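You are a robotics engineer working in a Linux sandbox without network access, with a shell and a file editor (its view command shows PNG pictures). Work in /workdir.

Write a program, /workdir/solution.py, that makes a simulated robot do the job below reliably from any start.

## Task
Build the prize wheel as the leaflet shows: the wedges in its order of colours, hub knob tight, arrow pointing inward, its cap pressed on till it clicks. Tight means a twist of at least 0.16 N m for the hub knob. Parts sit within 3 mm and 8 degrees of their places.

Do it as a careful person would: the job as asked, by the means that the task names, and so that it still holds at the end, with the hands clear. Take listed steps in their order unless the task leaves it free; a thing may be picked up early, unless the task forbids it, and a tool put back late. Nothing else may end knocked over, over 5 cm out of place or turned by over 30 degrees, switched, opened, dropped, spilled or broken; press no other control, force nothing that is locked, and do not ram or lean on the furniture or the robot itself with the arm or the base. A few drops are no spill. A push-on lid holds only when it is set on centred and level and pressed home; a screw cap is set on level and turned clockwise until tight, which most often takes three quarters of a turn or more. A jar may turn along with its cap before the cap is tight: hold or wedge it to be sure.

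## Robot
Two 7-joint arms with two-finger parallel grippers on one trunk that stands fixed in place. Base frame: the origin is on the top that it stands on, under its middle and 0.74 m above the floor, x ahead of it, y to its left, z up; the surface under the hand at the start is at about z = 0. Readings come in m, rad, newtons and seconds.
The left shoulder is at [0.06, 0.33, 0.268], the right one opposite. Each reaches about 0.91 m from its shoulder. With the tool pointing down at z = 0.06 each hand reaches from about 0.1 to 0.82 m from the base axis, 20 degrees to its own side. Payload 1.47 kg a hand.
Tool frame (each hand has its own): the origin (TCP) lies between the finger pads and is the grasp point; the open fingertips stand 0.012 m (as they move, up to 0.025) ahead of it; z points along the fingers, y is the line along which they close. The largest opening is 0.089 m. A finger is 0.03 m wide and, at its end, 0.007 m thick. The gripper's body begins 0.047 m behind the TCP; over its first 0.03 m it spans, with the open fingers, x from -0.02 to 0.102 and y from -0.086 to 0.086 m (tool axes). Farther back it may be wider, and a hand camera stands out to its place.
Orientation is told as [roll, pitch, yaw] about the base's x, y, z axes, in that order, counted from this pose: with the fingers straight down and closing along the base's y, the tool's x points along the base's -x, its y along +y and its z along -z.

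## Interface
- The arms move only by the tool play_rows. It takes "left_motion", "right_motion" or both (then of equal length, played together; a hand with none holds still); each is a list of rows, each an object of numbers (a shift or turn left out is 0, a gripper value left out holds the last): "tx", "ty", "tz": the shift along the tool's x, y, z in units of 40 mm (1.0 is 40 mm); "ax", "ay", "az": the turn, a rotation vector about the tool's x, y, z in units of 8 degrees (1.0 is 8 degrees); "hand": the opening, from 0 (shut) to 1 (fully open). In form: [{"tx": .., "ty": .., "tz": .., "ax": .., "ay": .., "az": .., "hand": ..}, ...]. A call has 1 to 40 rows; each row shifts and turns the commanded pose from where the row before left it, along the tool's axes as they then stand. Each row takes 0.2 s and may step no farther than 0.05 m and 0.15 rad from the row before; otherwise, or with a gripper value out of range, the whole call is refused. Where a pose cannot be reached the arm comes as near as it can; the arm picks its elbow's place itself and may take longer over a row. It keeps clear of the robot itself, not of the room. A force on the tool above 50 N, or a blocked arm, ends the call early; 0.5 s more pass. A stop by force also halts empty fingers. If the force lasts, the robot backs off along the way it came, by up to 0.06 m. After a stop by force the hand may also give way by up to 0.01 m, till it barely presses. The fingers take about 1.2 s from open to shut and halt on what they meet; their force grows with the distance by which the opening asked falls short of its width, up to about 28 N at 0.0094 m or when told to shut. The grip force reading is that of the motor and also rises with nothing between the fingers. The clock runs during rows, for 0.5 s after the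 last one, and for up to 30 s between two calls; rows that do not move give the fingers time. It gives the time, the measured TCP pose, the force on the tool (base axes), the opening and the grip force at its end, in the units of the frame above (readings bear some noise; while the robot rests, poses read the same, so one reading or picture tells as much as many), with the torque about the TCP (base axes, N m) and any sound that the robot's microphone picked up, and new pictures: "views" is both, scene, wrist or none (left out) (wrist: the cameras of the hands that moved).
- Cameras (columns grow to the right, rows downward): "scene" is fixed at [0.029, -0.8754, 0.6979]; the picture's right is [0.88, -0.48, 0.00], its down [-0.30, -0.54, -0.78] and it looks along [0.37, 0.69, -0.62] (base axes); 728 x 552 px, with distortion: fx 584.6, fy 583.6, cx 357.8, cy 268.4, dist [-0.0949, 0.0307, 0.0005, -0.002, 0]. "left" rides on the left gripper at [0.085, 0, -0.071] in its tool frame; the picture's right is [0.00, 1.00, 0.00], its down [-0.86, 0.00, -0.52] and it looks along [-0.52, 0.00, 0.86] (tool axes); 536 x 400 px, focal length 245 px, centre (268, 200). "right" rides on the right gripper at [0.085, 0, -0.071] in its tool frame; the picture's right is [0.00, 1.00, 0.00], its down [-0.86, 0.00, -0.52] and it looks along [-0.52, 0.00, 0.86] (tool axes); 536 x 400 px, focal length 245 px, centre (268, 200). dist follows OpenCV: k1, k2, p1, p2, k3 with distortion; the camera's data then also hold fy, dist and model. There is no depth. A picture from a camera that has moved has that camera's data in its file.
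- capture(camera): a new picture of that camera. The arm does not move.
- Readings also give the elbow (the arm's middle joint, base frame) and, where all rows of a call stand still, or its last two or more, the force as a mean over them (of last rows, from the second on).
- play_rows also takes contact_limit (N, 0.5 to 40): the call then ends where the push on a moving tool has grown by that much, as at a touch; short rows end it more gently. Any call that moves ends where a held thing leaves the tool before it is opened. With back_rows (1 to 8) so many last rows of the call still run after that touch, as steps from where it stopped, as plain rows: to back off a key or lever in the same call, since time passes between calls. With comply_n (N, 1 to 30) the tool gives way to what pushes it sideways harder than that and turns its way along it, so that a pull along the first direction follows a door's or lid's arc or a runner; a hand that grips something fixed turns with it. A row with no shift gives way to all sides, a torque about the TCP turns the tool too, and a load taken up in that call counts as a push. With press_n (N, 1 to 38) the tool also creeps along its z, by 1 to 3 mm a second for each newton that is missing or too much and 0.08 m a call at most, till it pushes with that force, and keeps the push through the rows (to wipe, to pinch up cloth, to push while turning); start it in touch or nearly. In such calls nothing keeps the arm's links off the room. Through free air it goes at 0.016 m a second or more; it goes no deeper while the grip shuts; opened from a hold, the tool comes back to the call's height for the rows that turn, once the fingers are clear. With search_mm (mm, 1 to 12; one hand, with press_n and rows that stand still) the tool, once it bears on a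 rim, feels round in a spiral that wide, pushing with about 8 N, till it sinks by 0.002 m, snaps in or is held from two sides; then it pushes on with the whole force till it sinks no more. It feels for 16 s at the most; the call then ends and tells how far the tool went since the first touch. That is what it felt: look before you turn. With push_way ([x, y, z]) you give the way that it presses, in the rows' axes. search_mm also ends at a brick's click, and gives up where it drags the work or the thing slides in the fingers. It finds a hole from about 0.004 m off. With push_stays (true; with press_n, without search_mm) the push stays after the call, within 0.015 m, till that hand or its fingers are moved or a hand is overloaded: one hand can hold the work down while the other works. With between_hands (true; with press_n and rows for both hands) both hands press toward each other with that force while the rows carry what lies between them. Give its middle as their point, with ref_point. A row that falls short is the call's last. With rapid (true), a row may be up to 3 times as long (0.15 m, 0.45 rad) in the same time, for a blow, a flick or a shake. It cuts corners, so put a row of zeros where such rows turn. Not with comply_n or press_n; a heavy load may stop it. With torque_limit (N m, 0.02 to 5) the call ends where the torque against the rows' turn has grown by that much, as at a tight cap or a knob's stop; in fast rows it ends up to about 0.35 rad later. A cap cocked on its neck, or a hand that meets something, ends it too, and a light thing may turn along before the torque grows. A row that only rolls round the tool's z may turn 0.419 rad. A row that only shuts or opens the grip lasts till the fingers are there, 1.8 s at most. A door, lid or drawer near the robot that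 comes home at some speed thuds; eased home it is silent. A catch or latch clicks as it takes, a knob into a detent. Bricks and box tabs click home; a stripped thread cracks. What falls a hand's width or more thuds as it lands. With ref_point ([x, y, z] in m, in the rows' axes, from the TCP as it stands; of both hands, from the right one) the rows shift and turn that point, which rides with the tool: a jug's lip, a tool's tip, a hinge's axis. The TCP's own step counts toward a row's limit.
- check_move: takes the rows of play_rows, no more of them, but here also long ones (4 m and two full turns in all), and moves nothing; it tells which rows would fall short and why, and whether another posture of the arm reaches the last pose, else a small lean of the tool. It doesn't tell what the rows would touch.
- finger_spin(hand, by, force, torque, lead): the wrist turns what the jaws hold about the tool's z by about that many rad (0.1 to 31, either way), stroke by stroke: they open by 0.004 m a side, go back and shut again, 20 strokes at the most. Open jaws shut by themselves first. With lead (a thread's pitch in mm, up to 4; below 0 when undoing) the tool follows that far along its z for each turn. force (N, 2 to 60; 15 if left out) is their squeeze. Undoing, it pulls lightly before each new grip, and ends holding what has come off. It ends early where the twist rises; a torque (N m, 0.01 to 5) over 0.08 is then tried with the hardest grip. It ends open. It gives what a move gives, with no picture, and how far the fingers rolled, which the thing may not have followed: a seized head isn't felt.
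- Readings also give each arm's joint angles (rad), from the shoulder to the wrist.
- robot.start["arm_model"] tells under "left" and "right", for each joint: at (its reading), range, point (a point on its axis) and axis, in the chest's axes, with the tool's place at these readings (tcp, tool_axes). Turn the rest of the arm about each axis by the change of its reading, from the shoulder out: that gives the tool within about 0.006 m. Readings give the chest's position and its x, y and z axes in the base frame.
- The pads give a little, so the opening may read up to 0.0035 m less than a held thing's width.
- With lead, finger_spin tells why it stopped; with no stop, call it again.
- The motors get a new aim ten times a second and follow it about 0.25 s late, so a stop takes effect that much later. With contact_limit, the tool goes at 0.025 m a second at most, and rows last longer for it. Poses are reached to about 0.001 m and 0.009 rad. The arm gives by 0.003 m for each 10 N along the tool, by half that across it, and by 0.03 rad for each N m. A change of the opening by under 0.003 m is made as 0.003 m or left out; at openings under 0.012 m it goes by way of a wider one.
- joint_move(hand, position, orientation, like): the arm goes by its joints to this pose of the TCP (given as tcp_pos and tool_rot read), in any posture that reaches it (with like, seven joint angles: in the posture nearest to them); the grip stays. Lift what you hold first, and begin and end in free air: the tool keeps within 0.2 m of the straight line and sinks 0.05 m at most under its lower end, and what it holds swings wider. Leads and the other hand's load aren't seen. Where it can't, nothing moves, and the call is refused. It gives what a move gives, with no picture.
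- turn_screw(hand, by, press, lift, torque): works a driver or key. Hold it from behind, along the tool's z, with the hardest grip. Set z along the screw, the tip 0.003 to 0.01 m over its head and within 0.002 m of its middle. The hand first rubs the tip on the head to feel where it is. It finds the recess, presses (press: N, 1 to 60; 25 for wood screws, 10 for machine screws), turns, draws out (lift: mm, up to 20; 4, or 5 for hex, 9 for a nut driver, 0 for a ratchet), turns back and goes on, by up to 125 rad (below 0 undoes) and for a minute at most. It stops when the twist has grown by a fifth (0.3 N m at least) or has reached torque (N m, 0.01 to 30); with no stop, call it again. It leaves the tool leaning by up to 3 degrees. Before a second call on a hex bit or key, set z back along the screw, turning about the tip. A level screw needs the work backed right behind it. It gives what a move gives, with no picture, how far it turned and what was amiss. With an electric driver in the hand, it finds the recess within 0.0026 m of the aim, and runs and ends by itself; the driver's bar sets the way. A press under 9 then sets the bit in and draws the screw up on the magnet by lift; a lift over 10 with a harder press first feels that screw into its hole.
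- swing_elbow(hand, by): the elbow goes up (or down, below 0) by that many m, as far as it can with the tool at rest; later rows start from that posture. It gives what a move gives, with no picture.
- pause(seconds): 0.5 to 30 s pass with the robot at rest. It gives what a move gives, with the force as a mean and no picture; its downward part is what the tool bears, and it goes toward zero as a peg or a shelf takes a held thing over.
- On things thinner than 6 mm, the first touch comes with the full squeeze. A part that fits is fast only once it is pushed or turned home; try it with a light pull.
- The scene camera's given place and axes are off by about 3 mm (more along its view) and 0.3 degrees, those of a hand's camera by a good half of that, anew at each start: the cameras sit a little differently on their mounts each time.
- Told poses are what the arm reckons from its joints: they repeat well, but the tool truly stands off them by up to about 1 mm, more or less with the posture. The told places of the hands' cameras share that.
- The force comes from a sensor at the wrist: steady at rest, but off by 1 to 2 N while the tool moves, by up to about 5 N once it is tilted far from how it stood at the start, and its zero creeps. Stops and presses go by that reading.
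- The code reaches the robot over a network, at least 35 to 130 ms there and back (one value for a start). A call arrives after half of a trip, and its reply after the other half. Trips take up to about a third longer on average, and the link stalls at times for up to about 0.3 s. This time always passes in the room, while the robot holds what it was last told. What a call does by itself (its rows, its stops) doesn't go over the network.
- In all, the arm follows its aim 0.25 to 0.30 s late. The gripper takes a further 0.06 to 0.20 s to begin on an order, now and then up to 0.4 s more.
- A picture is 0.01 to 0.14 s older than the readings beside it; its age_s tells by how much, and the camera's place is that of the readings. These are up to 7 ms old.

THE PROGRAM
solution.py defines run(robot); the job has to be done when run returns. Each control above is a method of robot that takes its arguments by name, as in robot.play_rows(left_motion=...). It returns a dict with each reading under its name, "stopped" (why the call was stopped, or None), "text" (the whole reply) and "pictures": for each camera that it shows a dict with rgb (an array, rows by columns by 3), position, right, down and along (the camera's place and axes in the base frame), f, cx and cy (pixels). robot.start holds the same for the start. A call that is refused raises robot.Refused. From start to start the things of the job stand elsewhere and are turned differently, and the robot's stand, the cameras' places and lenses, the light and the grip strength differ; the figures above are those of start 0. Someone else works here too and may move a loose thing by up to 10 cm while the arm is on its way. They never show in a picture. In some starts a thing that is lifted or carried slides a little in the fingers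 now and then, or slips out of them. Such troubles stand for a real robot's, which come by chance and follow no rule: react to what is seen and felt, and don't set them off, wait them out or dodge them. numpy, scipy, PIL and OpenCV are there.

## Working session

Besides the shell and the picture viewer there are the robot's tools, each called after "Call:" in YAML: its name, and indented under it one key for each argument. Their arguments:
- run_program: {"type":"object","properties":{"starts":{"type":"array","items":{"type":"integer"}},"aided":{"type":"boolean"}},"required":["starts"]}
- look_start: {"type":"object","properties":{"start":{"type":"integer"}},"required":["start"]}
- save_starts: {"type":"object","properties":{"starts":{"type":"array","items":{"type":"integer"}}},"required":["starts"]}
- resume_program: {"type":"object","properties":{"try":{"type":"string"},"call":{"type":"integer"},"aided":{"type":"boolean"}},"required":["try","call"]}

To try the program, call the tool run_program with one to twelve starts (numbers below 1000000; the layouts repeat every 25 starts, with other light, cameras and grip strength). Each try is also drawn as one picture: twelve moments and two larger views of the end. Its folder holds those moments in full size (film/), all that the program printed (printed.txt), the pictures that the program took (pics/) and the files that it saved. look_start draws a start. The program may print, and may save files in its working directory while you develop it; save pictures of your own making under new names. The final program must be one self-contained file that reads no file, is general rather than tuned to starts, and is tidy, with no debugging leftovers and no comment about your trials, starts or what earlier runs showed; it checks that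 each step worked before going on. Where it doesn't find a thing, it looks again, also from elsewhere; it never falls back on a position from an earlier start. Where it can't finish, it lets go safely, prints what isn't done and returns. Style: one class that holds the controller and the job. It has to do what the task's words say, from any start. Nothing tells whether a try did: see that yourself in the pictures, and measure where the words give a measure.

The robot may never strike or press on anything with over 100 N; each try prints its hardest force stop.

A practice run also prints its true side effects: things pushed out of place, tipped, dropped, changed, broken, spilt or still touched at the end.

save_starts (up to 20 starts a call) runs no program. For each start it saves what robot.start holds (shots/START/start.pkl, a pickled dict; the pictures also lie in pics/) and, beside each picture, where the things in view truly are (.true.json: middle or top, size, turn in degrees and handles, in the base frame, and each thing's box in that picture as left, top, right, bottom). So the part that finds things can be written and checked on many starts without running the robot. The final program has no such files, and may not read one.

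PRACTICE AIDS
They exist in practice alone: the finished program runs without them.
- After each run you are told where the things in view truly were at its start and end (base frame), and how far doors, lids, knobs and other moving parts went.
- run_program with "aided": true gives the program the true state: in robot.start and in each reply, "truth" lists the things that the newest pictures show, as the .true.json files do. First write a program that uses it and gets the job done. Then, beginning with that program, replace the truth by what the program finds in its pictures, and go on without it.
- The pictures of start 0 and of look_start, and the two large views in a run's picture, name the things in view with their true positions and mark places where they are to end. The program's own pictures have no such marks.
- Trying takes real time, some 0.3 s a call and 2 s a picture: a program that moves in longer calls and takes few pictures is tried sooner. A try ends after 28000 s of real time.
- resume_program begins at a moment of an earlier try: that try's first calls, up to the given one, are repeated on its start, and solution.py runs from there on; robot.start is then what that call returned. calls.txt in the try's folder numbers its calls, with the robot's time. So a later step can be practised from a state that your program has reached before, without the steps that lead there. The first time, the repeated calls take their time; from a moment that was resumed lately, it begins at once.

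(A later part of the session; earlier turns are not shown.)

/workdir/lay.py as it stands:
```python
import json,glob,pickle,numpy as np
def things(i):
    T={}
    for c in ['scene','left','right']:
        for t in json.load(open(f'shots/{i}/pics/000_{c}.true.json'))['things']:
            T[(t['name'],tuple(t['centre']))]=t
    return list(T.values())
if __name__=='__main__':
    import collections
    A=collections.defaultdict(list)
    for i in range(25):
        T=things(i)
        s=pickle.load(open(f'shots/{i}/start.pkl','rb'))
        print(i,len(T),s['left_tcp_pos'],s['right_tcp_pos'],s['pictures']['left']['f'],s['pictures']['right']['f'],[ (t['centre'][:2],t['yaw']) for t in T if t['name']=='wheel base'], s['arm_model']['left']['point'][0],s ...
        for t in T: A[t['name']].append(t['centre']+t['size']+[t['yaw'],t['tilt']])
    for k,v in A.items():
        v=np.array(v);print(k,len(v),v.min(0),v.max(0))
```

View /workdir/tmp/m2.png

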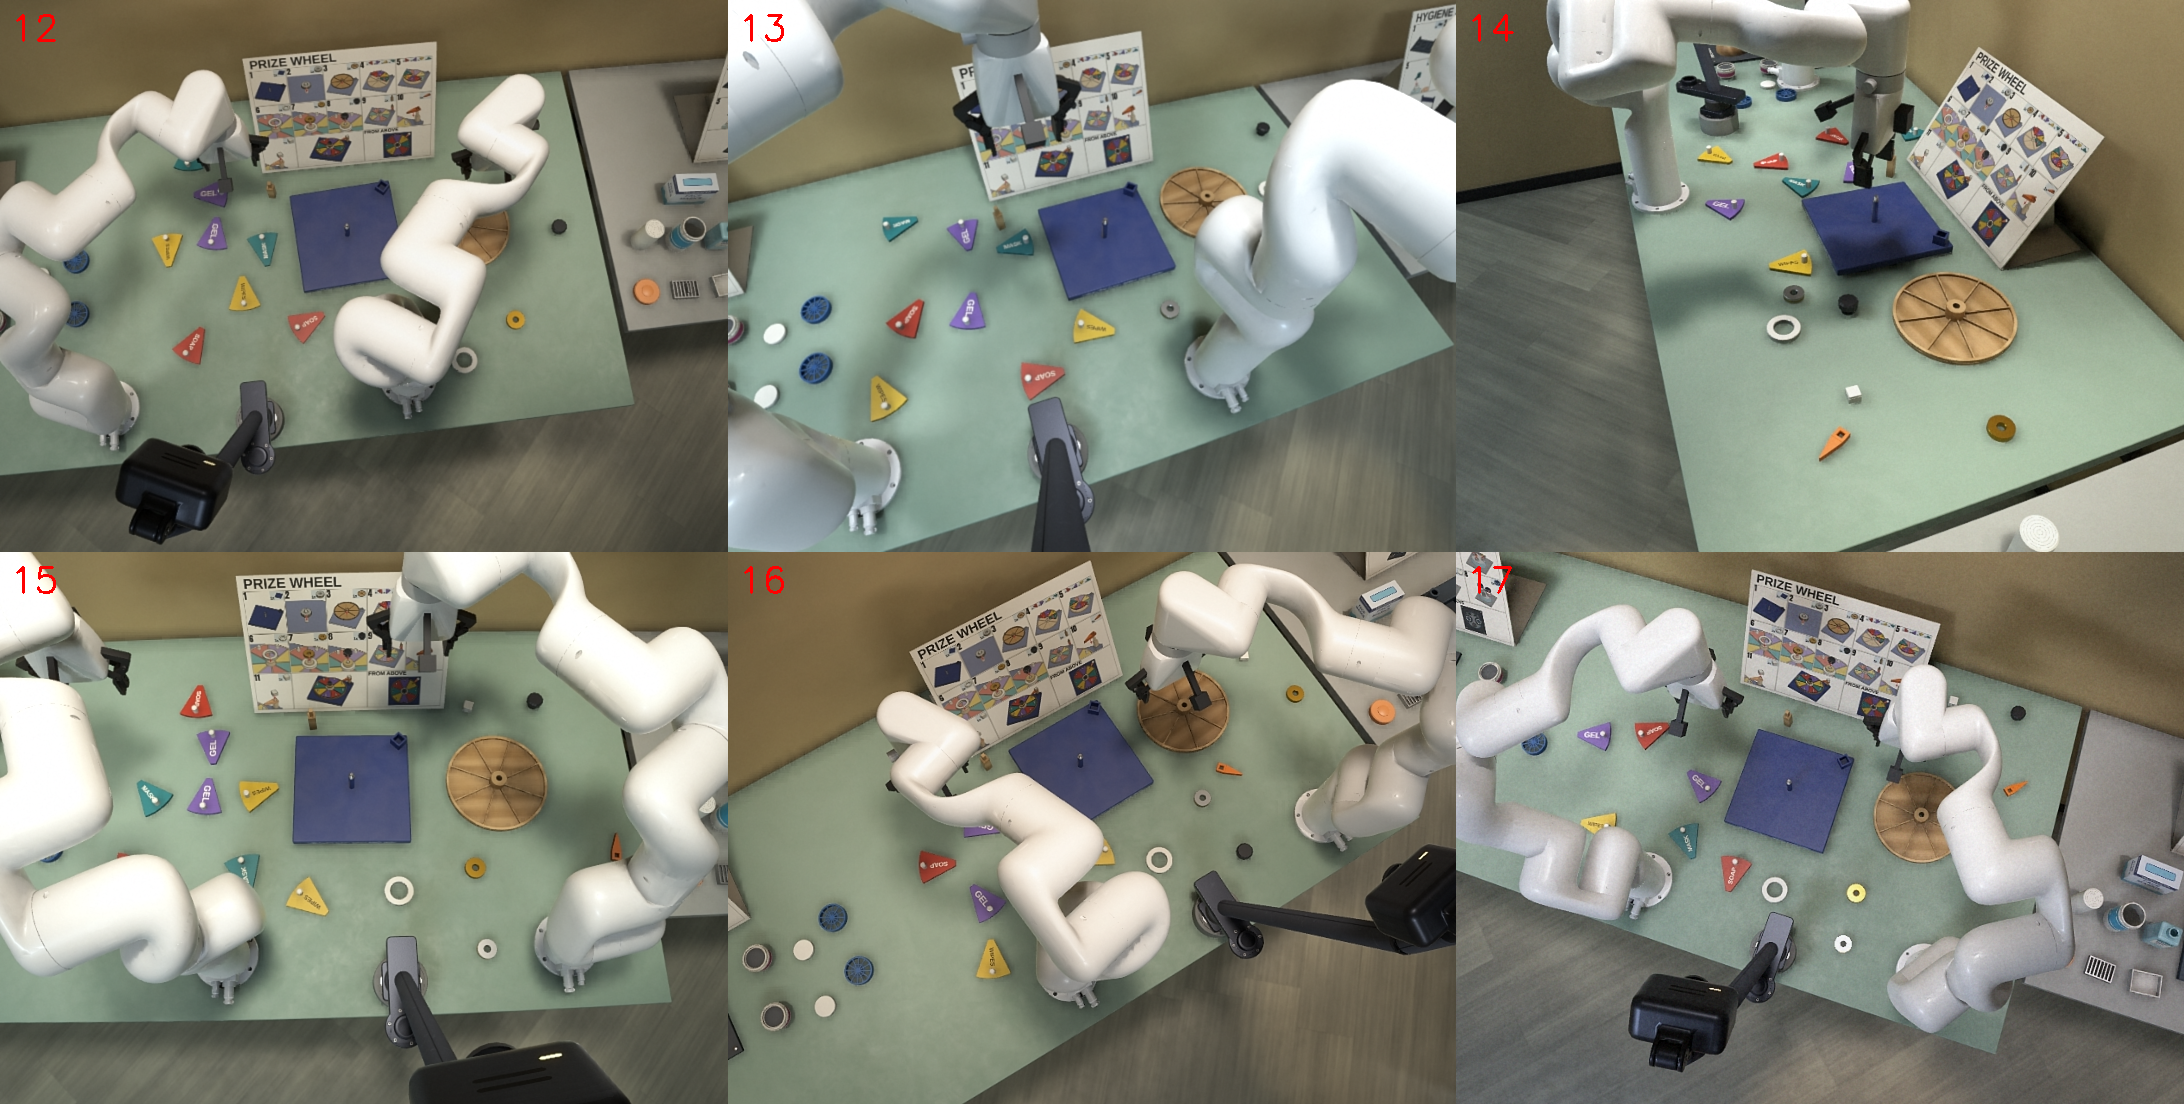

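View /workdir/tmp/m3.png

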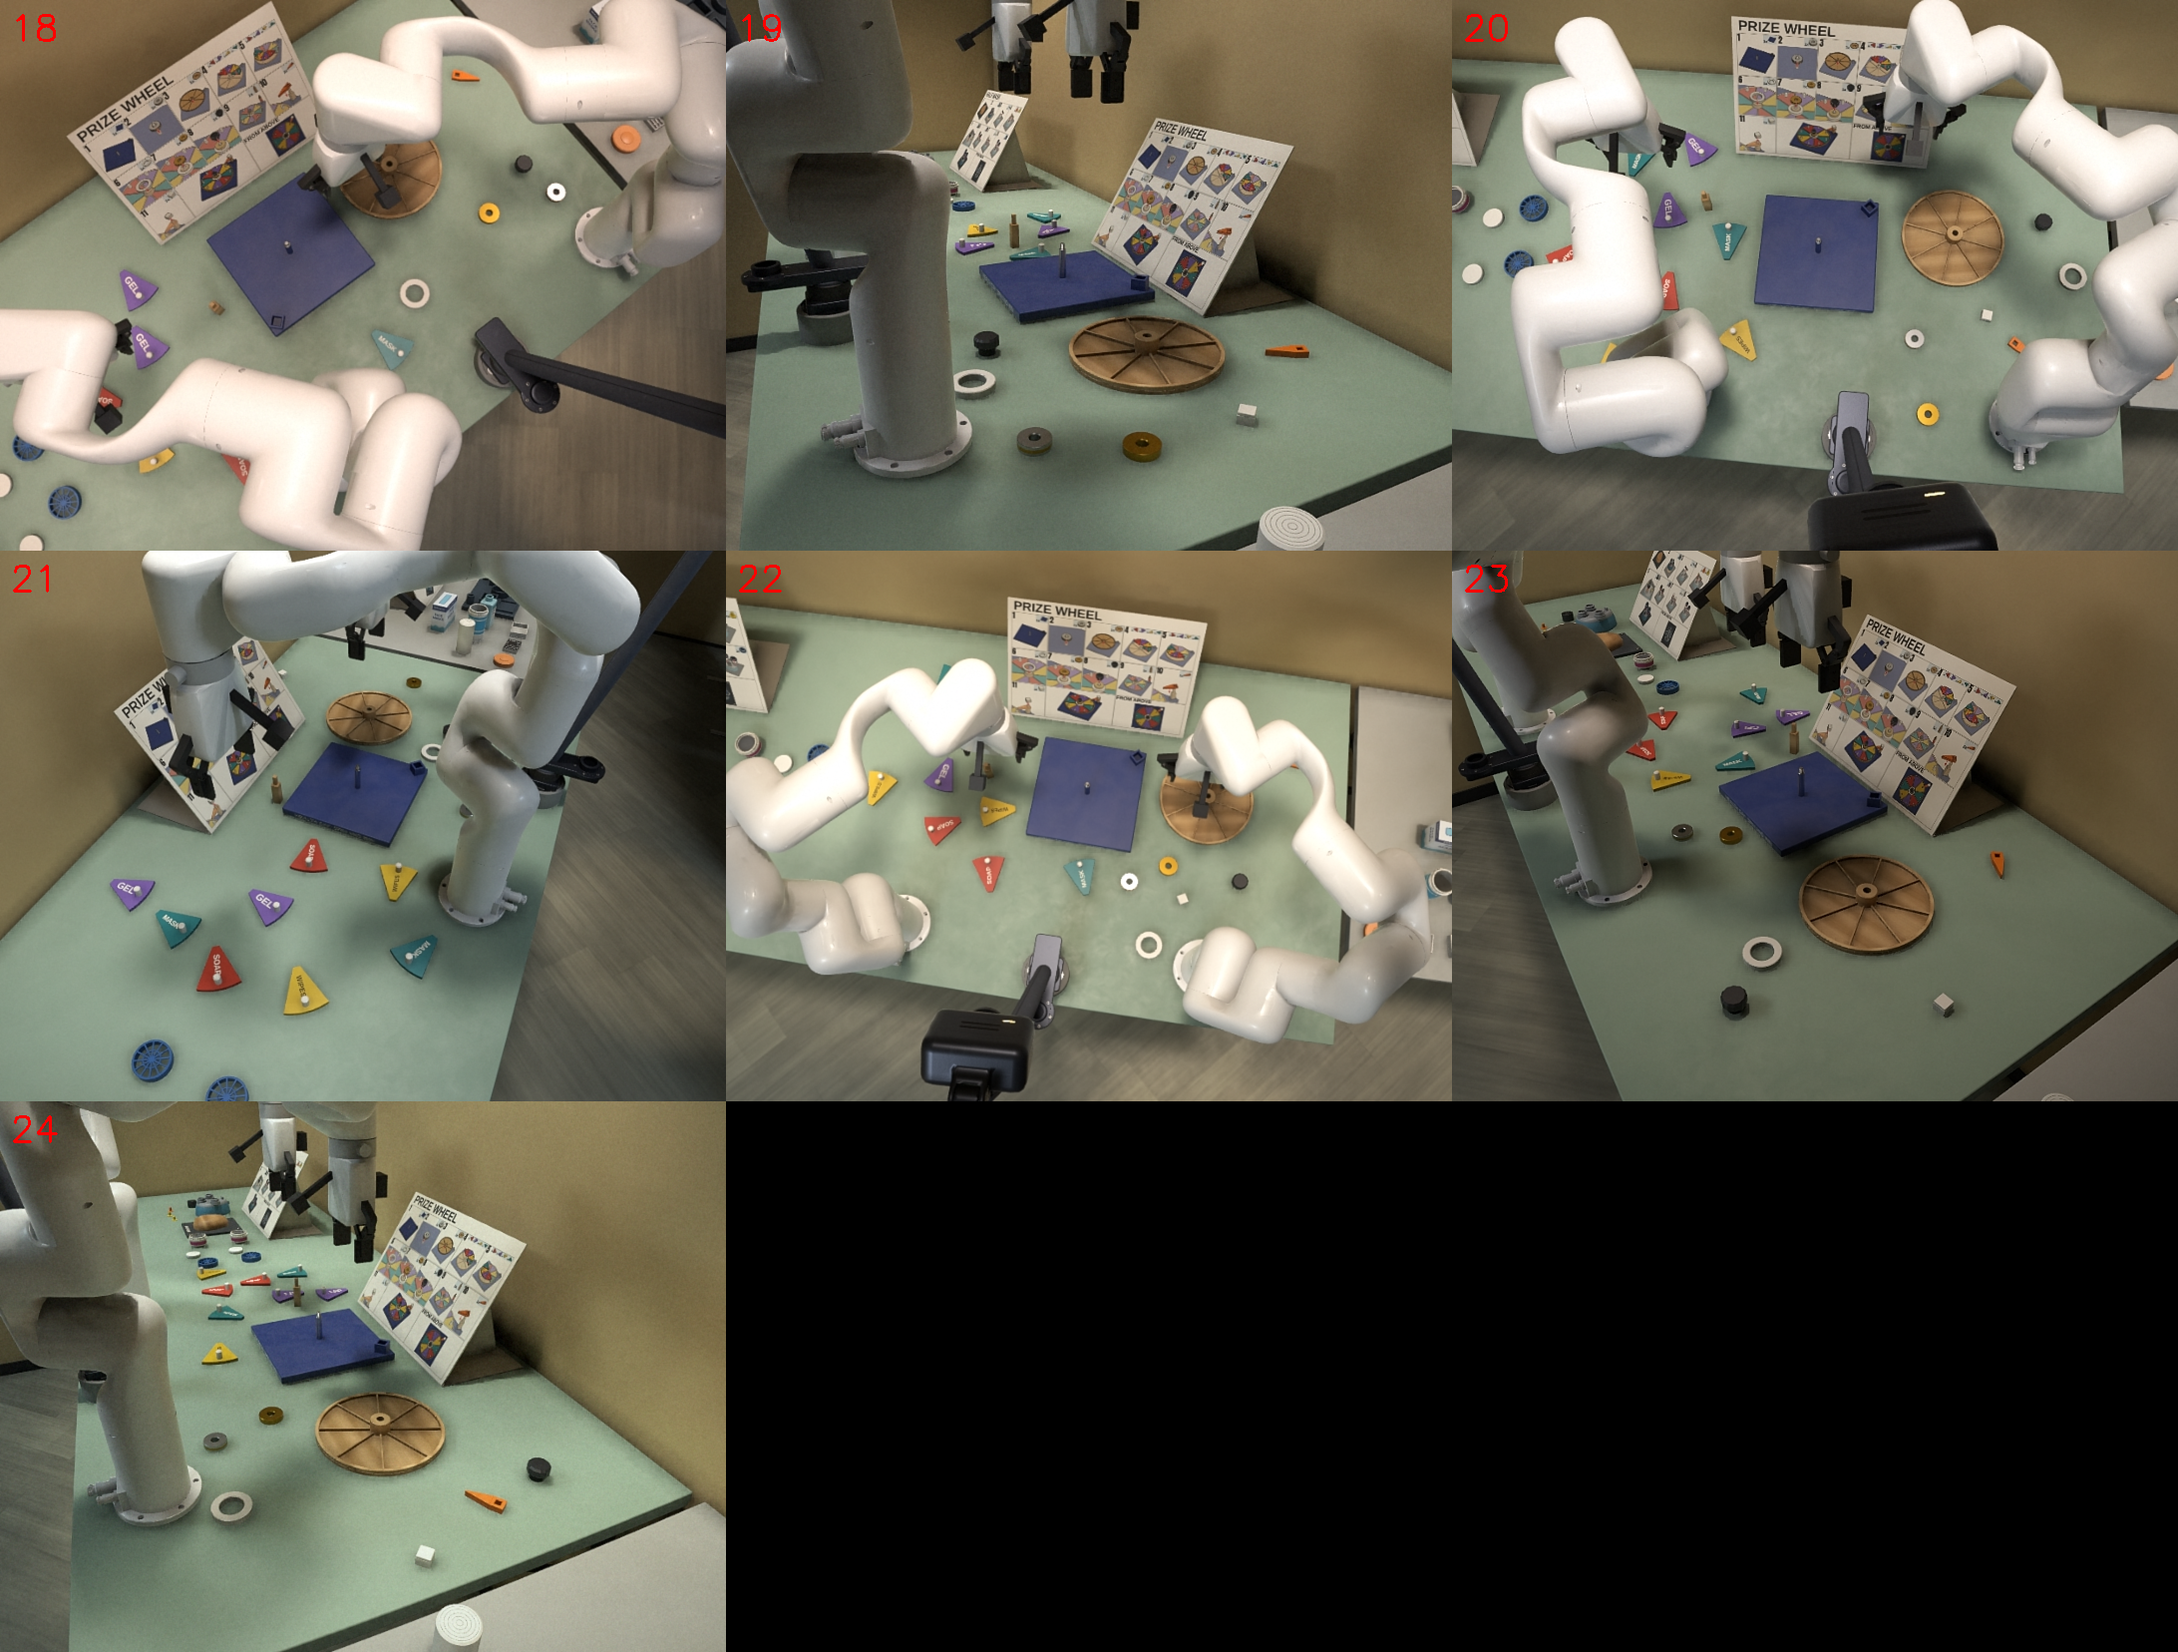

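```bash
cd /workdir && cat > plotlay.py <<'E'
from lay import *
import cv2
col={'wheel base':(140,40,20),'thrust bearing':(128,128,128),'wheel disc':(80,140,200),'teal wedge':(140,140,0),'yellow wedge':(0,200,230),'purple wedge':(180,40,130),'red wedge':(0,0,220),'keeper ring':(200,200,200),'brass spacer':(0,140,170),'pointer post':(30,70,120),'pointer arrow':(0,110,255),'hub knob':(0,0,0),'pointer cap':(255,0,255),'leaflet':(100,200,100)}
ims=[]
S=210
for i in range(25):
    im=np.full((250,420,3),255,np.uint8)
    P=lambda x,y:(int(210-y*S),int(215-x*S))
    for s in (1,-1):
        cv2.circle(im,P(.06,.33*s),int(.065*S),(0,0,0),1); cv2.circle(im,P(.06,.33*s),int(.7*S),(200,200,200),1)
    for t in things(i):
        x,y,_=t['centre'];a=np.radians(t['yaw']);sx,sy,_=t['size']
        if t['name'] in('wheel base','leaflet','pointer arrow') or 'wedge' in t['name']:
            pts=[(-1,-1),(1,-1),(1,1),(-1,1)] if not 'wedge' in t['name'] else [(-1,-.2),(1,-1),(1,1),(-1,.2)]
            cv2.fillPoly(im,[np.array([P(x+u*sx/2*np.cos(a)-v*sy/2*np.sin(a),y+u*sx/2*np.sin(a)+v*sy/2*np.cos(a)) for u,v in pts])],col[t['name']])
            if t['name']=='wheel base': cv2.circle(im,P(x+.1*np.cos(a)-.1*np.sin(a),y+.1*np.sin(a)+.1*np.cos(a)),3,(255,255,255),-1)
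        else: cv2.circle(im,P(x,y),max(2,int(sx/2*S)),col[t['name']],-1)
    cv2.putText(im,str(i),(5,25),0,.8,(0,0,255),2); cv2.rectangle(im,(0,0),(419,249),(0,0,0),1)
    ims.append(im)
cv2.imwrite('tmp/lay.png',np.vstack([np.hstack(ims[j:j+5]) for j in range(0,25,5)]))
E
python3 plotlay.py
```

```text
(no output)
```

View /workdir/tmp/lay.png

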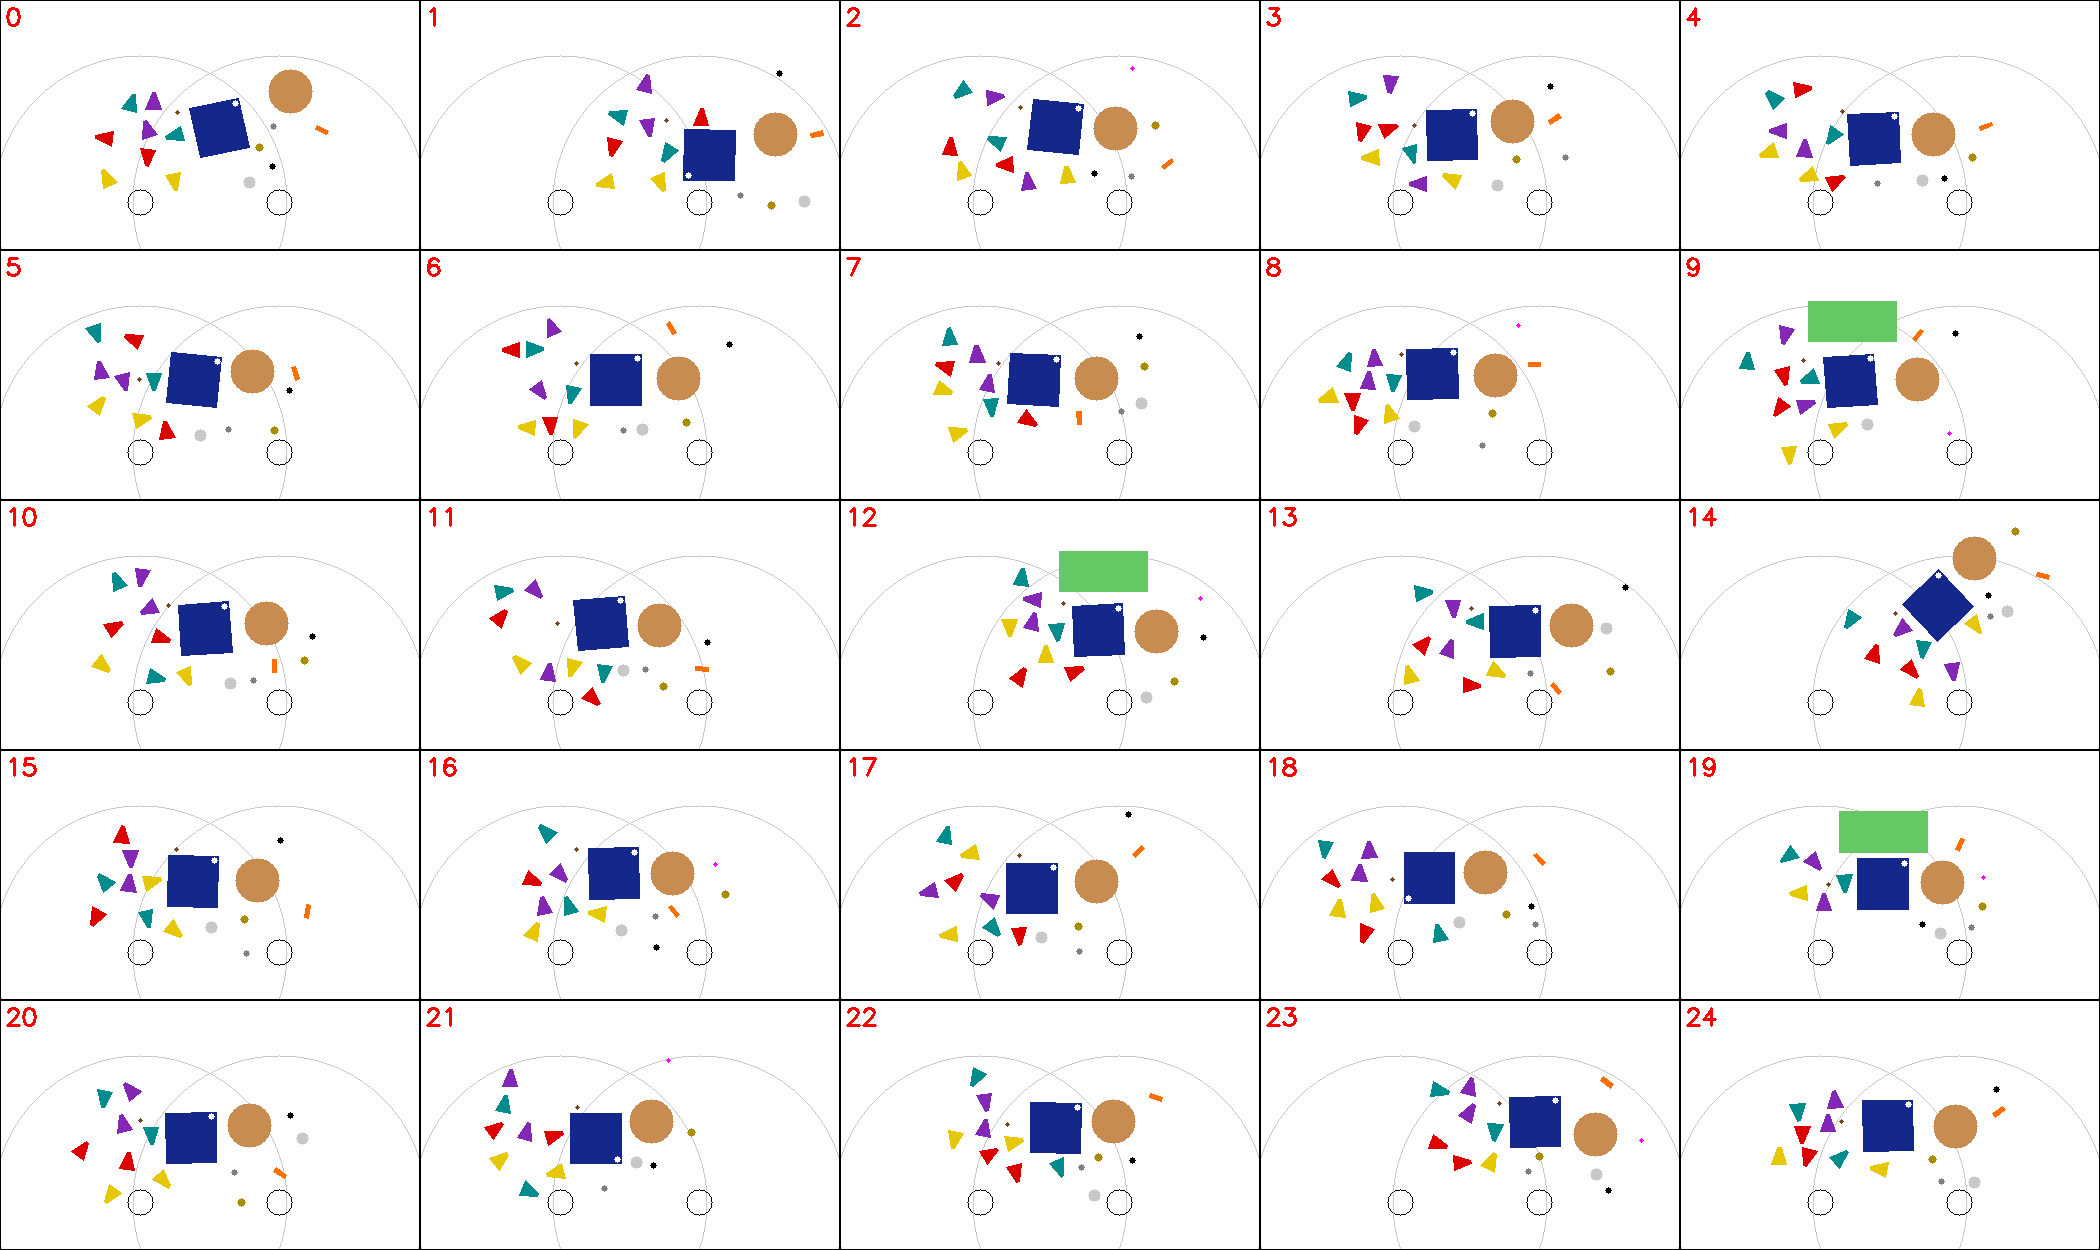

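```bash
cd /workdir && python3 - <<'E'
from lay import *
for i in (19,9):
  for t in things(i): print(i,t['name'],t['centre'],t['yaw'])
E
cat > devlib.py <<'E'
import numpy as np, pickle, time
from scipy.spatial.transform import Rotation as Rot
R0=np.diag([-1.,1,-1])
def rpy(r): return Rot.from_euler('xyz',r).as_matrix()@R0
def torpy(R): return Rot.from_matrix(R@R0).as_euler('xyz')
class D:
    def __init__(s,robot):
        s.r=robot; s.last=robot.start; s.log=[robot.start]; s.t0=time.time()
    def note(s,rep,tag=''):
        s.last=rep; rep['tag']=tag; s.log.append(rep); return rep
    def pose(s,h): return np.array(s.last[h+'_tcp_pos']), rpy(s.last[h+'_tool_rot'])
    def rows(s,h,p,R,step=0.04,hand=None,astep=0.13):
        p0,Ra=s.pose(h); p=np.array(p,float)
        rv=Rot.from_matrix(Ra.T@R).as_rotvec()
        n=int(max(1,np.ceil(np.linalg.norm(p-p0)/step),np.ceil(np.linalg.norm(rv)/astep)))
        out=[];Rc=Ra
        for i in range(n):
            t=Rc.T@(p-p0)/n/0.04; a=np.degrees(rv/n)/8
            d=dict(tx=t[0],ty=t[1],tz=t[2],ax=a[0],ay=a[1],az=a[2]); d={k:float(v) for k,v in d.items()}
            if hand is not None: d['hand']=hand
            out.append(d); Rc=Rc@Rot.from_rotvec(rv/n).as_matrix()
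        return out
    def go(s,h,p,R,step=0.04,hand=None,tag='',**kw):
        rows=s.rows(h,p,R,step,hand)
        while rows:
            rep=s.note(s.r.play_rows(**{h+'_motion':rows[:40]},**kw),tag); rows=rows[40:]
        q,Rq=s.pose(h)
        print(f"[{time.time()-s.t0:.0f}s t={rep['t']}] go {tag}",h,np.round(p,4),'err',np.round((q-p)*1e3,1),np.round(Rot.from_matrix(Rq@R.T).as_rotvec(),4),rep['stopped'],rep[h+'_joint angles'],rep[h+'_force'])
        return rep
    def cap(s,h,tag=''):
        rep=s.r.capture(camera=h); rep['tag']=tag; s.log.append(rep); return rep
    def save(s): pickle.dump(s.log,open('log.pkl','wb'))
E
cat > ex1.py <<'E'
def run(robot):
    d=D(robot)
    print(robot.start.keys())
    T=robot.start.get('truth'); print(T)
    try:
        d.go('left',[0.35,0.45,0.3],rpy([0,0,0]))
        # leaflet
        for y,z,x in((0.03,0.30,0.50),(0.13,0.30,0.55),(0.03,0.30,0.55),(-0.08,0.30,0.55),(-0.08,0.19,0.50),(0.03,0.19,0.50),(0.14,0.19,0.50)):
            r=d.go('right',[x,y,z],rpy([0,-0.3,0]),views='wrist',tag='leaf')
        print(r['text'])
        r=d.cap('right'); print(r['text'], r.keys())
        d.go('right',[0.385,0.033,0.2],rpy([0,0,0]),views='wrist',tag='base')
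        d.go('right',[0.385,0.033,0.12],rpy([0,0,0]),views='wrist',tag='base')
        d.go('right',[0.42,0.033,0.105],rpy([0,0,0]),views='wrist',tag='base')
        d.go('right',[0.46,-0.067,0.10],rpy([0,0,0]),views='wrist',tag='socket')
        d.go('right',[0.39,-0.25,0.15],rpy([0,0,0]),views='wrist',tag='disc')
        d.go('right',[0.39,-0.25,0.07],rpy([0,0,0]),views='wrist',tag='disc')
        print(robot.check_move(right_motion=[dict(tx=-10.)]))
    finally:
        d.save()
E
cat devlib.py ex1.py > solution.py
```

```text
19 wheel base [0.385, 0.033, 0.042] -90.0
19 thrust bearing [0.178, -0.388, 0.006] -39.0
19 wheel disc [0.394, -0.25, 0.015] -80.0
19 teal wedge [0.387, 0.215, 0.013] 2.0
19 yellow wedge [0.341, 0.436, 0.013] -85.0
19 purple wedge [0.485, 0.356, 0.013] 41.0
19 teal wedge [0.517, 0.486, 0.013] -54.0
19 purple wedge [0.302, 0.313, 0.013] 180.0
19 keeper ring [0.149, -0.242, 0.006] 153.0
19 brass spacer [0.28, -0.442, 0.005] 62.0
19 pointer post [0.382, 0.291, 0.037] -90.0
19 pointer arrow [0.573, -0.332, 0.005] -22.0
19 hub knob [0.192, -0.156, 0.014] 13.0
19 pointer cap [0.417, -0.443, 0.008] 134.0
19 leaflet [0.633, 0.03, 0.133] -90.0
9 wheel base [0.4, 0.188, 0.042] -86.0
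9 wheel disc [0.408, -0.13, 0.015] -74.0
9 teal wedge [0.409, 0.387, 0.013] -68.0
9 yellow wedge [0.045, 0.479, 0.013] 2.0
9 purple wedge [0.616, 0.5, 0.013] -15.0
9 red wedge [0.266, 0.526, 0.013] -35.0
9 teal wedge [0.497, 0.677, 0.013] 176.0
9 yellow wedge [0.177, 0.242, 0.013] 114.0
9 purple wedge [0.286, 0.398, 0.013] 107.0
9 red wedge [0.421, 0.504, 0.013] 14.0
9 keeper ring [0.194, 0.106, 0.006] -60.0
9 pointer post [0.5, 0.412, 0.037] -63.0
9 pointer arrow [0.617, -0.134, 0.005] 140.0
9 hub knob [0.628, -0.312, 0.014] 28.0
9 pointer cap [0.15, -0.285, 0.008] -140.0
9 leaflet [0.683, 0.18, 0.133] -90.0
```

Call:
run_program:
  starts: [19]
  aided: true

```text
start 19: the program ran to its end; ended at 23 s after 16 calls; force stops 0; side effects: none; picture: runs/003_start19/film.png
truly, at the start (base frame, m): wheel base middle [0.385, 0.033, 0.042], turned -90.0 degrees; thrust bearing middle [0.178, -0.388, 0.006], turned -39.0 degrees; wheel disc middle [0.394, -0.25, 0.015], turned -80.0 degrees; teal wedge middle [0.387, 0.215, 0.013], turned 2.0 degrees; yellow wedge middle [0.341, 0.436, 0.013], turned -85.0 degrees; purple wedge middle [0.485, 0.356, 0.013], turned 41.0 degrees; teal wedge middle [0.517, 0.486, 0.013], turned -54.0 degrees; purple wedge middle [0.302, 0.313, 0.013], turned 180.0 degrees; keeper ring middle [0.149, -0.242, 0.006], turned 153.0 degrees; brass spacer middle [0.28, -0.442, 0.005], turned 62.0 degrees; pointer post middle [0.382, 0.291, 0.037], turned -90.0 degrees; pointer arrow middle [0.573, -0.332, 0.005], turned -22.0 degrees; hub knob middle [0.192, -0.156, 0.014], turned 13.0 degrees; pointer cap middle [0.417, -0.443, 0.008], turned 134.0 degrees; leaflet middle [0.633, 0.03, 0.133], turned -90.0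 degrees
truly, at the end (base frame, m): wheel base middle [0.385, 0.033, 0.042], turned -90.0 degrees; thrust bearing middle [0.178, -0.388, 0.006], turned -39.0 degrees; wheel disc middle [0.394, -0.25, 0.015], turned -80.0 degrees; teal wedge middle [0.387, 0.215, 0.013], turned 2.0 degrees; yellow wedge middle [0.341, 0.436, 0.013], turned -85.0 degrees; purple wedge middle [0.485, 0.356, 0.013], turned 41.0 degrees; teal wedge middle [0.517, 0.486, 0.013], turned -54.0 degrees; purple wedge middle [0.302, 0.313, 0.013], turned 180.0 degrees; keeper ring middle [0.149, -0.242, 0.006], turned 153.0 degrees; brass spacer middle [0.28, -0.442, 0.005], turned 62.0 degrees; pointer post middle [0.382, 0.291, 0.037], turned -90.0 degrees; pointer arrow middle [0.573, -0.332, 0.005], turned -22.0 degrees; hub knob middle [0.192, -0.156, 0.014], turned 13.0 degrees; pointer cap middle [0.417, -0.443, 0.008], turned 134.0 degrees; pad retainer middle [0.364, 0.66, 0.007], turned 180.0 degrees; leaflet middle [0.633, 0.03, 0.133], turned -90.0 degrees
'row 1 (row 1: joint 7 at its end (1 is at the shoulder); short by 0.012 m and 0.0 rad; no clear posture reaches the last pose from here; it does with the tool turned by [0.0, -0.262, 0.0] rad about the base axes)', 'truth': [{'name': 'wheel base', 'centre': [0.385, 0.033, 0.042], 'size': [0.24, 0.24, 0.083], 'yaw': -90.0, 'tilt': 0, 'foot_top_z': [0.0, 0.083]}, {'name': 'thrust bearing', 'centre': [0.178, -0.388, 0.006], 'size': [0.038, 0.038, 0.012], 'yaw': -39.0, 'tilt': 0, 'foot_top_z': [0.0, 0.012]}, {'name': 'wheel disc', 'centre': [0.394, -0.25, 0.015], 'size': [0.216, 0.216, 0.03], 'yaw': -80.0, 'tilt': 0, 'foot_top_z': [0.0, 0.03]}, {'name': 'teal wedge', 'centre': [0.387, 0.215, 0.013], 'size': [0.081, 0.073, 0.026],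 'yaw': 2.0, 'tilt': 0, 'foot_top_z': [0.0, 0.026]}, {'name': 'yellow wedge', 'centre': [0.341, 0.436, 0.013], 'size': [0.081, 0.073, 0.026], 'yaw': -85.0, 'tilt': 0, 'foot_top_z': [0.0, 0.026]}, {'name': 'purple wedge', 'centre': [0.485, 0.356, 0.013], 'size': [0.081, 0.073, 0.026], 'yaw': 41.0, 'tilt': 0, 'foot_top_z': [0.0, 0.026]}, {'name': 'teal wedge', 'centre': [0.517, 0.486, 0.013], 'size': [0.081, 0.073, 0.026], 'yaw': -54.0, 'tilt': 0, 'foot_top_z': [0.0, 0.026]}, {'name': 'purple wedge', 'centre': [0.302, 0.313, 0.013], 'size': [0.081, 0.073, 0.026], 'yaw': 180.0, 'tilt': 0, 'foot_top_z': [0.0, 0.026]}, {'name': 'keeper ring', 'centre': [0.149, -0.242, 0.006], 'size': [0.058, 0.058, 0.011], 'yaw': 153.0, 'tilt': 0, 'foot_top_z': [0.0, 0.011]}, {'name': 'brass spacer', 'centre': [0.28, -0.442, 0.005], 'size': [0.042, 0.042, 0.01], 'yaw': 62.0, 'tilt': 0, 'foot_top_z': [0.0, 0.01]}, {'name': 'pointer post', 'centre': [0.382, 0.291, 0.037], 'size': [0.016, 0.016, 0.073], 'yaw': -90.0, 'tilt': 0, 'foot_top_z': [0.0, 0.073]}, {'name': 'pointer arrow', 'centre': [0.573, -0.332, 0.005], 'size': [0.06, 0.02, 0.01], 'yaw': -22.0, 'tilt': 0, 'foot_top_z': [0.0, 0.01]}, {'name': 'hub knob', 'centre': [0.192, -0.156, 0.014], 'size': [0.036, 0.036, 0.027], 'yaw': 13.0, 'tilt': 0, 'foot_top_z': [0.0, 0.027]}, {'name': 'pointer cap', 'centre': [0.417, -0.443, 0.008], 'size': [0.02, 0.02, 0.016], 'yaw': 134.0, 'tilt': 0, 'foot_top_z': [0.0, 0.017]}, {'name': 'pad retainer', 'centre': [0.364, 0.66, 0.007], 'size': [0.059, 0.059, 0.014], 'yaw': 180.0, 'tilt': 0, 'foot_top_z': [0.0, 0.014]}, {'name': 'leaflet', 'centre': [0.633, 0.03, 0.133], 'size': [0.42, 0.193, 0.265], 'yaw': -90.0, 'tilt': 0, 'foot_top_z': [0.0, 0.265]}], 'pictures': {}}
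```

```bash
cd /workdir; ls runs/003_start19 runs/003_start19/pics | head -70; cut -c1-330 runs/003_start19/printed.txt | grep -v "^\[{" | head -70; cat runs/003_start19/calls.txt | cut -c1-200| head
```

```text
runs/003_start19:
calls.txt
film
film.png
log.pkl
pics
printed.txt
solution.py

runs/003_start19/pics:
000_left.json
000_left.png
000_right.json
000_right.png
000_scene.json
000_scene.png
002_right.json
002_right.png
003_right.json
003_right.png
005_right.json
005_right.png
006_right.json
006_right.png
007_right.json
007_right.png
008_right.json
008_right.png
010_right.json
010_right.png
011_right.json
011_right.png
012_right.json
012_right.png
013_right.json
013_right.png
014_right.json
014_right.png
016_right.json
016_right.png
017_right.json
017_right.png
018_right.json
018_right.png
dict_keys(['stopped', 'text', 't', 'left_tcp_pos', 'left_tool_rot', 'left_force', 'left_torque', 'left_gripper_width', 'left_grasp_force', 'left_joint angles', 'left_elbow', 'right_tcp_pos', 'right_tool_rot', 'right_force', 'right_torque', 'right_gripper_width', 'right_grasp_force', 'right_joint angles', 'right_elbow', 'chest po
[3s t=2.4] go  left [0.35 0.45 0.3 ] err [-0.1  0.4 -0.1] [0.    0.002 0.   ] None [0.881, -1.009, -0.801, 2.293, -0.656, 1.662, -2.833] [0.2, 0.2, -0.2]
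[6s t=4.2] go leaf right [0.5  0.03 0.3 ] err [0.4 0.6 0.5] [-0.0019  0.005  -0.0006] None [1.059, 0.143, -0.325, 1.742, -0.176, 1.052, -2.328] [1.5, -0.6, 0.4]
[8s t=5.4] go leaf right [0.55 0.13 0.3 ] err [ 0.8 -0.9 -0.2] [ 0.0019 -0.004  -0.0014] None [1.002, 0.552, -0.271, 1.178, -0.079, 1.213, -2.335] [1.3, -0.5, 0.5]
[11s t=6.9] go leaf right [0.55 0.03 0.3 ] err [-1.1 -0.2  0.3] [ 0.0019 -0.005   0.0026] None [0.993, 0.265, -0.342, 1.597, -0.113, 1.054, -2.426] [1.2, -0.7, 0.1]
[13s t=8.3] go leaf right [ 0.55 -0.08  0.3 ] err [0.1 0.1 0. ] [0.0019 0.004  0.0026] None [0.895, 0.044, -0.38, 1.869, -0.152, 0.976, -2.559] [1.3, -0.3, 0.2]
[16s t=9.7] go leaf right [ 0.5  -0.08  0.19] err [ 0.1  0.4 -0.2] [-0.0048 -0.002   0.0025] None [0.902, 0.009, -0.337, 2.231, -0.262, 0.665, -2.393] [1.1, -0.4, 0.4]
[19s t=11.7] go leaf right [0.5  0.03 0.19] err [ 0.5 -1.8 -0.3] [-0.0029  0.     -0.0049] None [1.04, 0.227, -0.316, 1.96, -0.195, 0.754, -2.269] [1.3, -0.4, 0.4]
[22s t=12.9] go leaf right [0.5  0.14 0.19] err [1.  1.2 0.7] [ 0.0019  0.001  -0.0034] None [1.068, 0.496, -0.229, 1.562, -0.152, 0.906, -2.18] [1.4, -0.8, 0.4]
t: 12.9
left_tcp_pos: [0.3499, 0.4496, 0.2998]
left_tool_rot: [0.002, 0.002, 0.0]
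left_force: [0.3, 0.0, 0.2]
left_torque: [-0.01, 0.05, 0.0]
left_gripper_width: 0.0888
left_grasp_force: 0.1
left_joint angles: [0.881, -1.007, -0.801, 2.293, -0.656, 1.662, -2.833]
left_elbow: [-0.0562, 0.53, 0.4549]
right_tcp_pos: [0.501, 0.1412, 0.1907]
right_tool_rot: [0.002, -0.299, -0.004]
right_force: [1.4, -0.8, 0.4]
right_torque: [0.12, 0.19, 0.04]
right_gripper_width: 0.0888
right_grasp_force: 0.1
right_joint angles: [1.068, 0.496, -0.229, 1.562, -0.152, 0.906, -2.18]
right_elbow: [0.1589, -0.1739, 0.501]
right joints allow a turn about the tool's z of: [5.76, -1.047]
chest position: [0.0001, 0.0, 0.268]
chest axes: [[1.0, 0.0, 0.0], [0.0, 1.0, 0.0], [0.0, 0.0, 1.0]]
taken dict_keys(['stopped', 'text', 'taken', 'truth', 'pictures', 'tag'])
[26s t=15.2] go base right [0.385 0.033 0.2  ] err [-0.2  0.6  0. ] [0.004 0.002 0.005] None [1.037, 0.087, -0.202, 2.023, 0.024, 1.033, -2.323] [0.0, 0.2, 0.1]
[28s t=16.4] go base right [0.385 0.033 0.12 ] err [ 0.1 -0.2  0.3] [-0.004  0.004 -0.003] None [1.014, 0.202, -0.18, 2.124, 0.051, 0.824, -2.335] [0.2, 0.2, 0.1]
[31s t=18.0] go base right [0.42  0.033 0.105] err [-1.2  0.4 -0.3] [ 0.002 -0.009 -0.004] None [1.025, 0.295, -0.244, 2.054, 0.093, 0.794, -2.41] [0.2, 0.2, -0.2]
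[35s t=20.0] go socket right [ 0.46  -0.067  0.1  ] err [ 1.2 -0.8  0.3] [-0.004  0.004  0.004] None [0.864, 0.222, -0.291, 2.173, 0.089, 0.764, -2.63] [0.1, 0.1, 0.0]
[38s t=21.8] go disc right [ 0.39 -0.25  0.15] err [-0.1 -0.6 -0.8] [ 0.002 -0.002  0.003] None [0.7, -0.372, -0.463, 2.616, -0.211, 0.869, -2.742] [0.3, 0.2, -0.1]
[40s t=22.9] go disc right [ 0.39 -0.25  0.07] err [0.2 0.4 0.4] [ 0.005  0.002 -0.005] None [0.74, -0.143, -0.522, 2.702, -0.122, 0.569, -2.812] [0.1, 0.2, 0.3]
{'stopped': None, 'text': 'right hand would fall short: row 1 (row 1: joint 7 at its end (1 is at the shoulder); short by 0.012 m and 0.0 rad; no clear posture reaches the last pose from here; it does with the tool turned by [0.0, -0.262, 0.0] rad about the base axes)', 'right hand would fall short': 'row 1 (row 1: joint 7 at it
1 2.4 s play_rows
2 4.2 s play_rows
3 5.4 s play_rows
4 6.9 s play_rows
5 8.3 s play_rows
6 9.7 s play_rows
7 11.7 s play_rows
8 12.9 s play_rows
9 13.0 s capture
10 15.2 s play_rows
```

```bash
cd /workdir && cat > grid.py <<'E'
import sys,cv2,numpy as np
# grid.py out cols scale files...   (file may end in :r for 180 turn, or :x0,y0,x1,y1)
out,cols,sc=sys.argv[1],int(sys.argv[2]),float(sys.argv[3])
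ims=[]
for f in sys.argv[4:]:
    p=f.split(':'); im=cv2.imread(p[0])
    for o in p[1:]:
        if o=='r': im=im[::-1,::-1]
        else:
            a=list(map(int,o.split(','))); im=im[a[1]:a[3],a[0]:a[2]]
    im=cv2.resize(im,None,fx=sc,fy=sc,interpolation=cv2.INTER_CUBIC if sc>=1 else cv2.INTER_AREA)
    cv2.putText(im,p[0].split('/')[-1][:-4],(4,14),0,.5,(0,0,255),1)
    ims.append(im)
H=max(i.shape[0] for i in ims);W=max(i.shape[1] for i in ims)
ims=[cv2.copyMakeBorder(i,0,H-i.shape[0],0,W-i.shape[1],0) for i in ims]
while len(ims)%cols: ims.append(ims[0]*0)
cv2.imwrite(out,np.vstack([np.hstack(ims[j:j+cols]) for j in range(0,len(ims),cols)]))
E
P=runs/003_start19/pics; python3 grid.py tmp/a.png 2 1.8 $P/003_right.png:r $P/005_right.png:r $P/008_right.png:r $P/010_right.png:r
python3 grid.py tmp/b.png 2 1.8 $P/013_right.png $P/016_right.png $P/017_right.png $P/018_right.png
```

```text
(no output)
```

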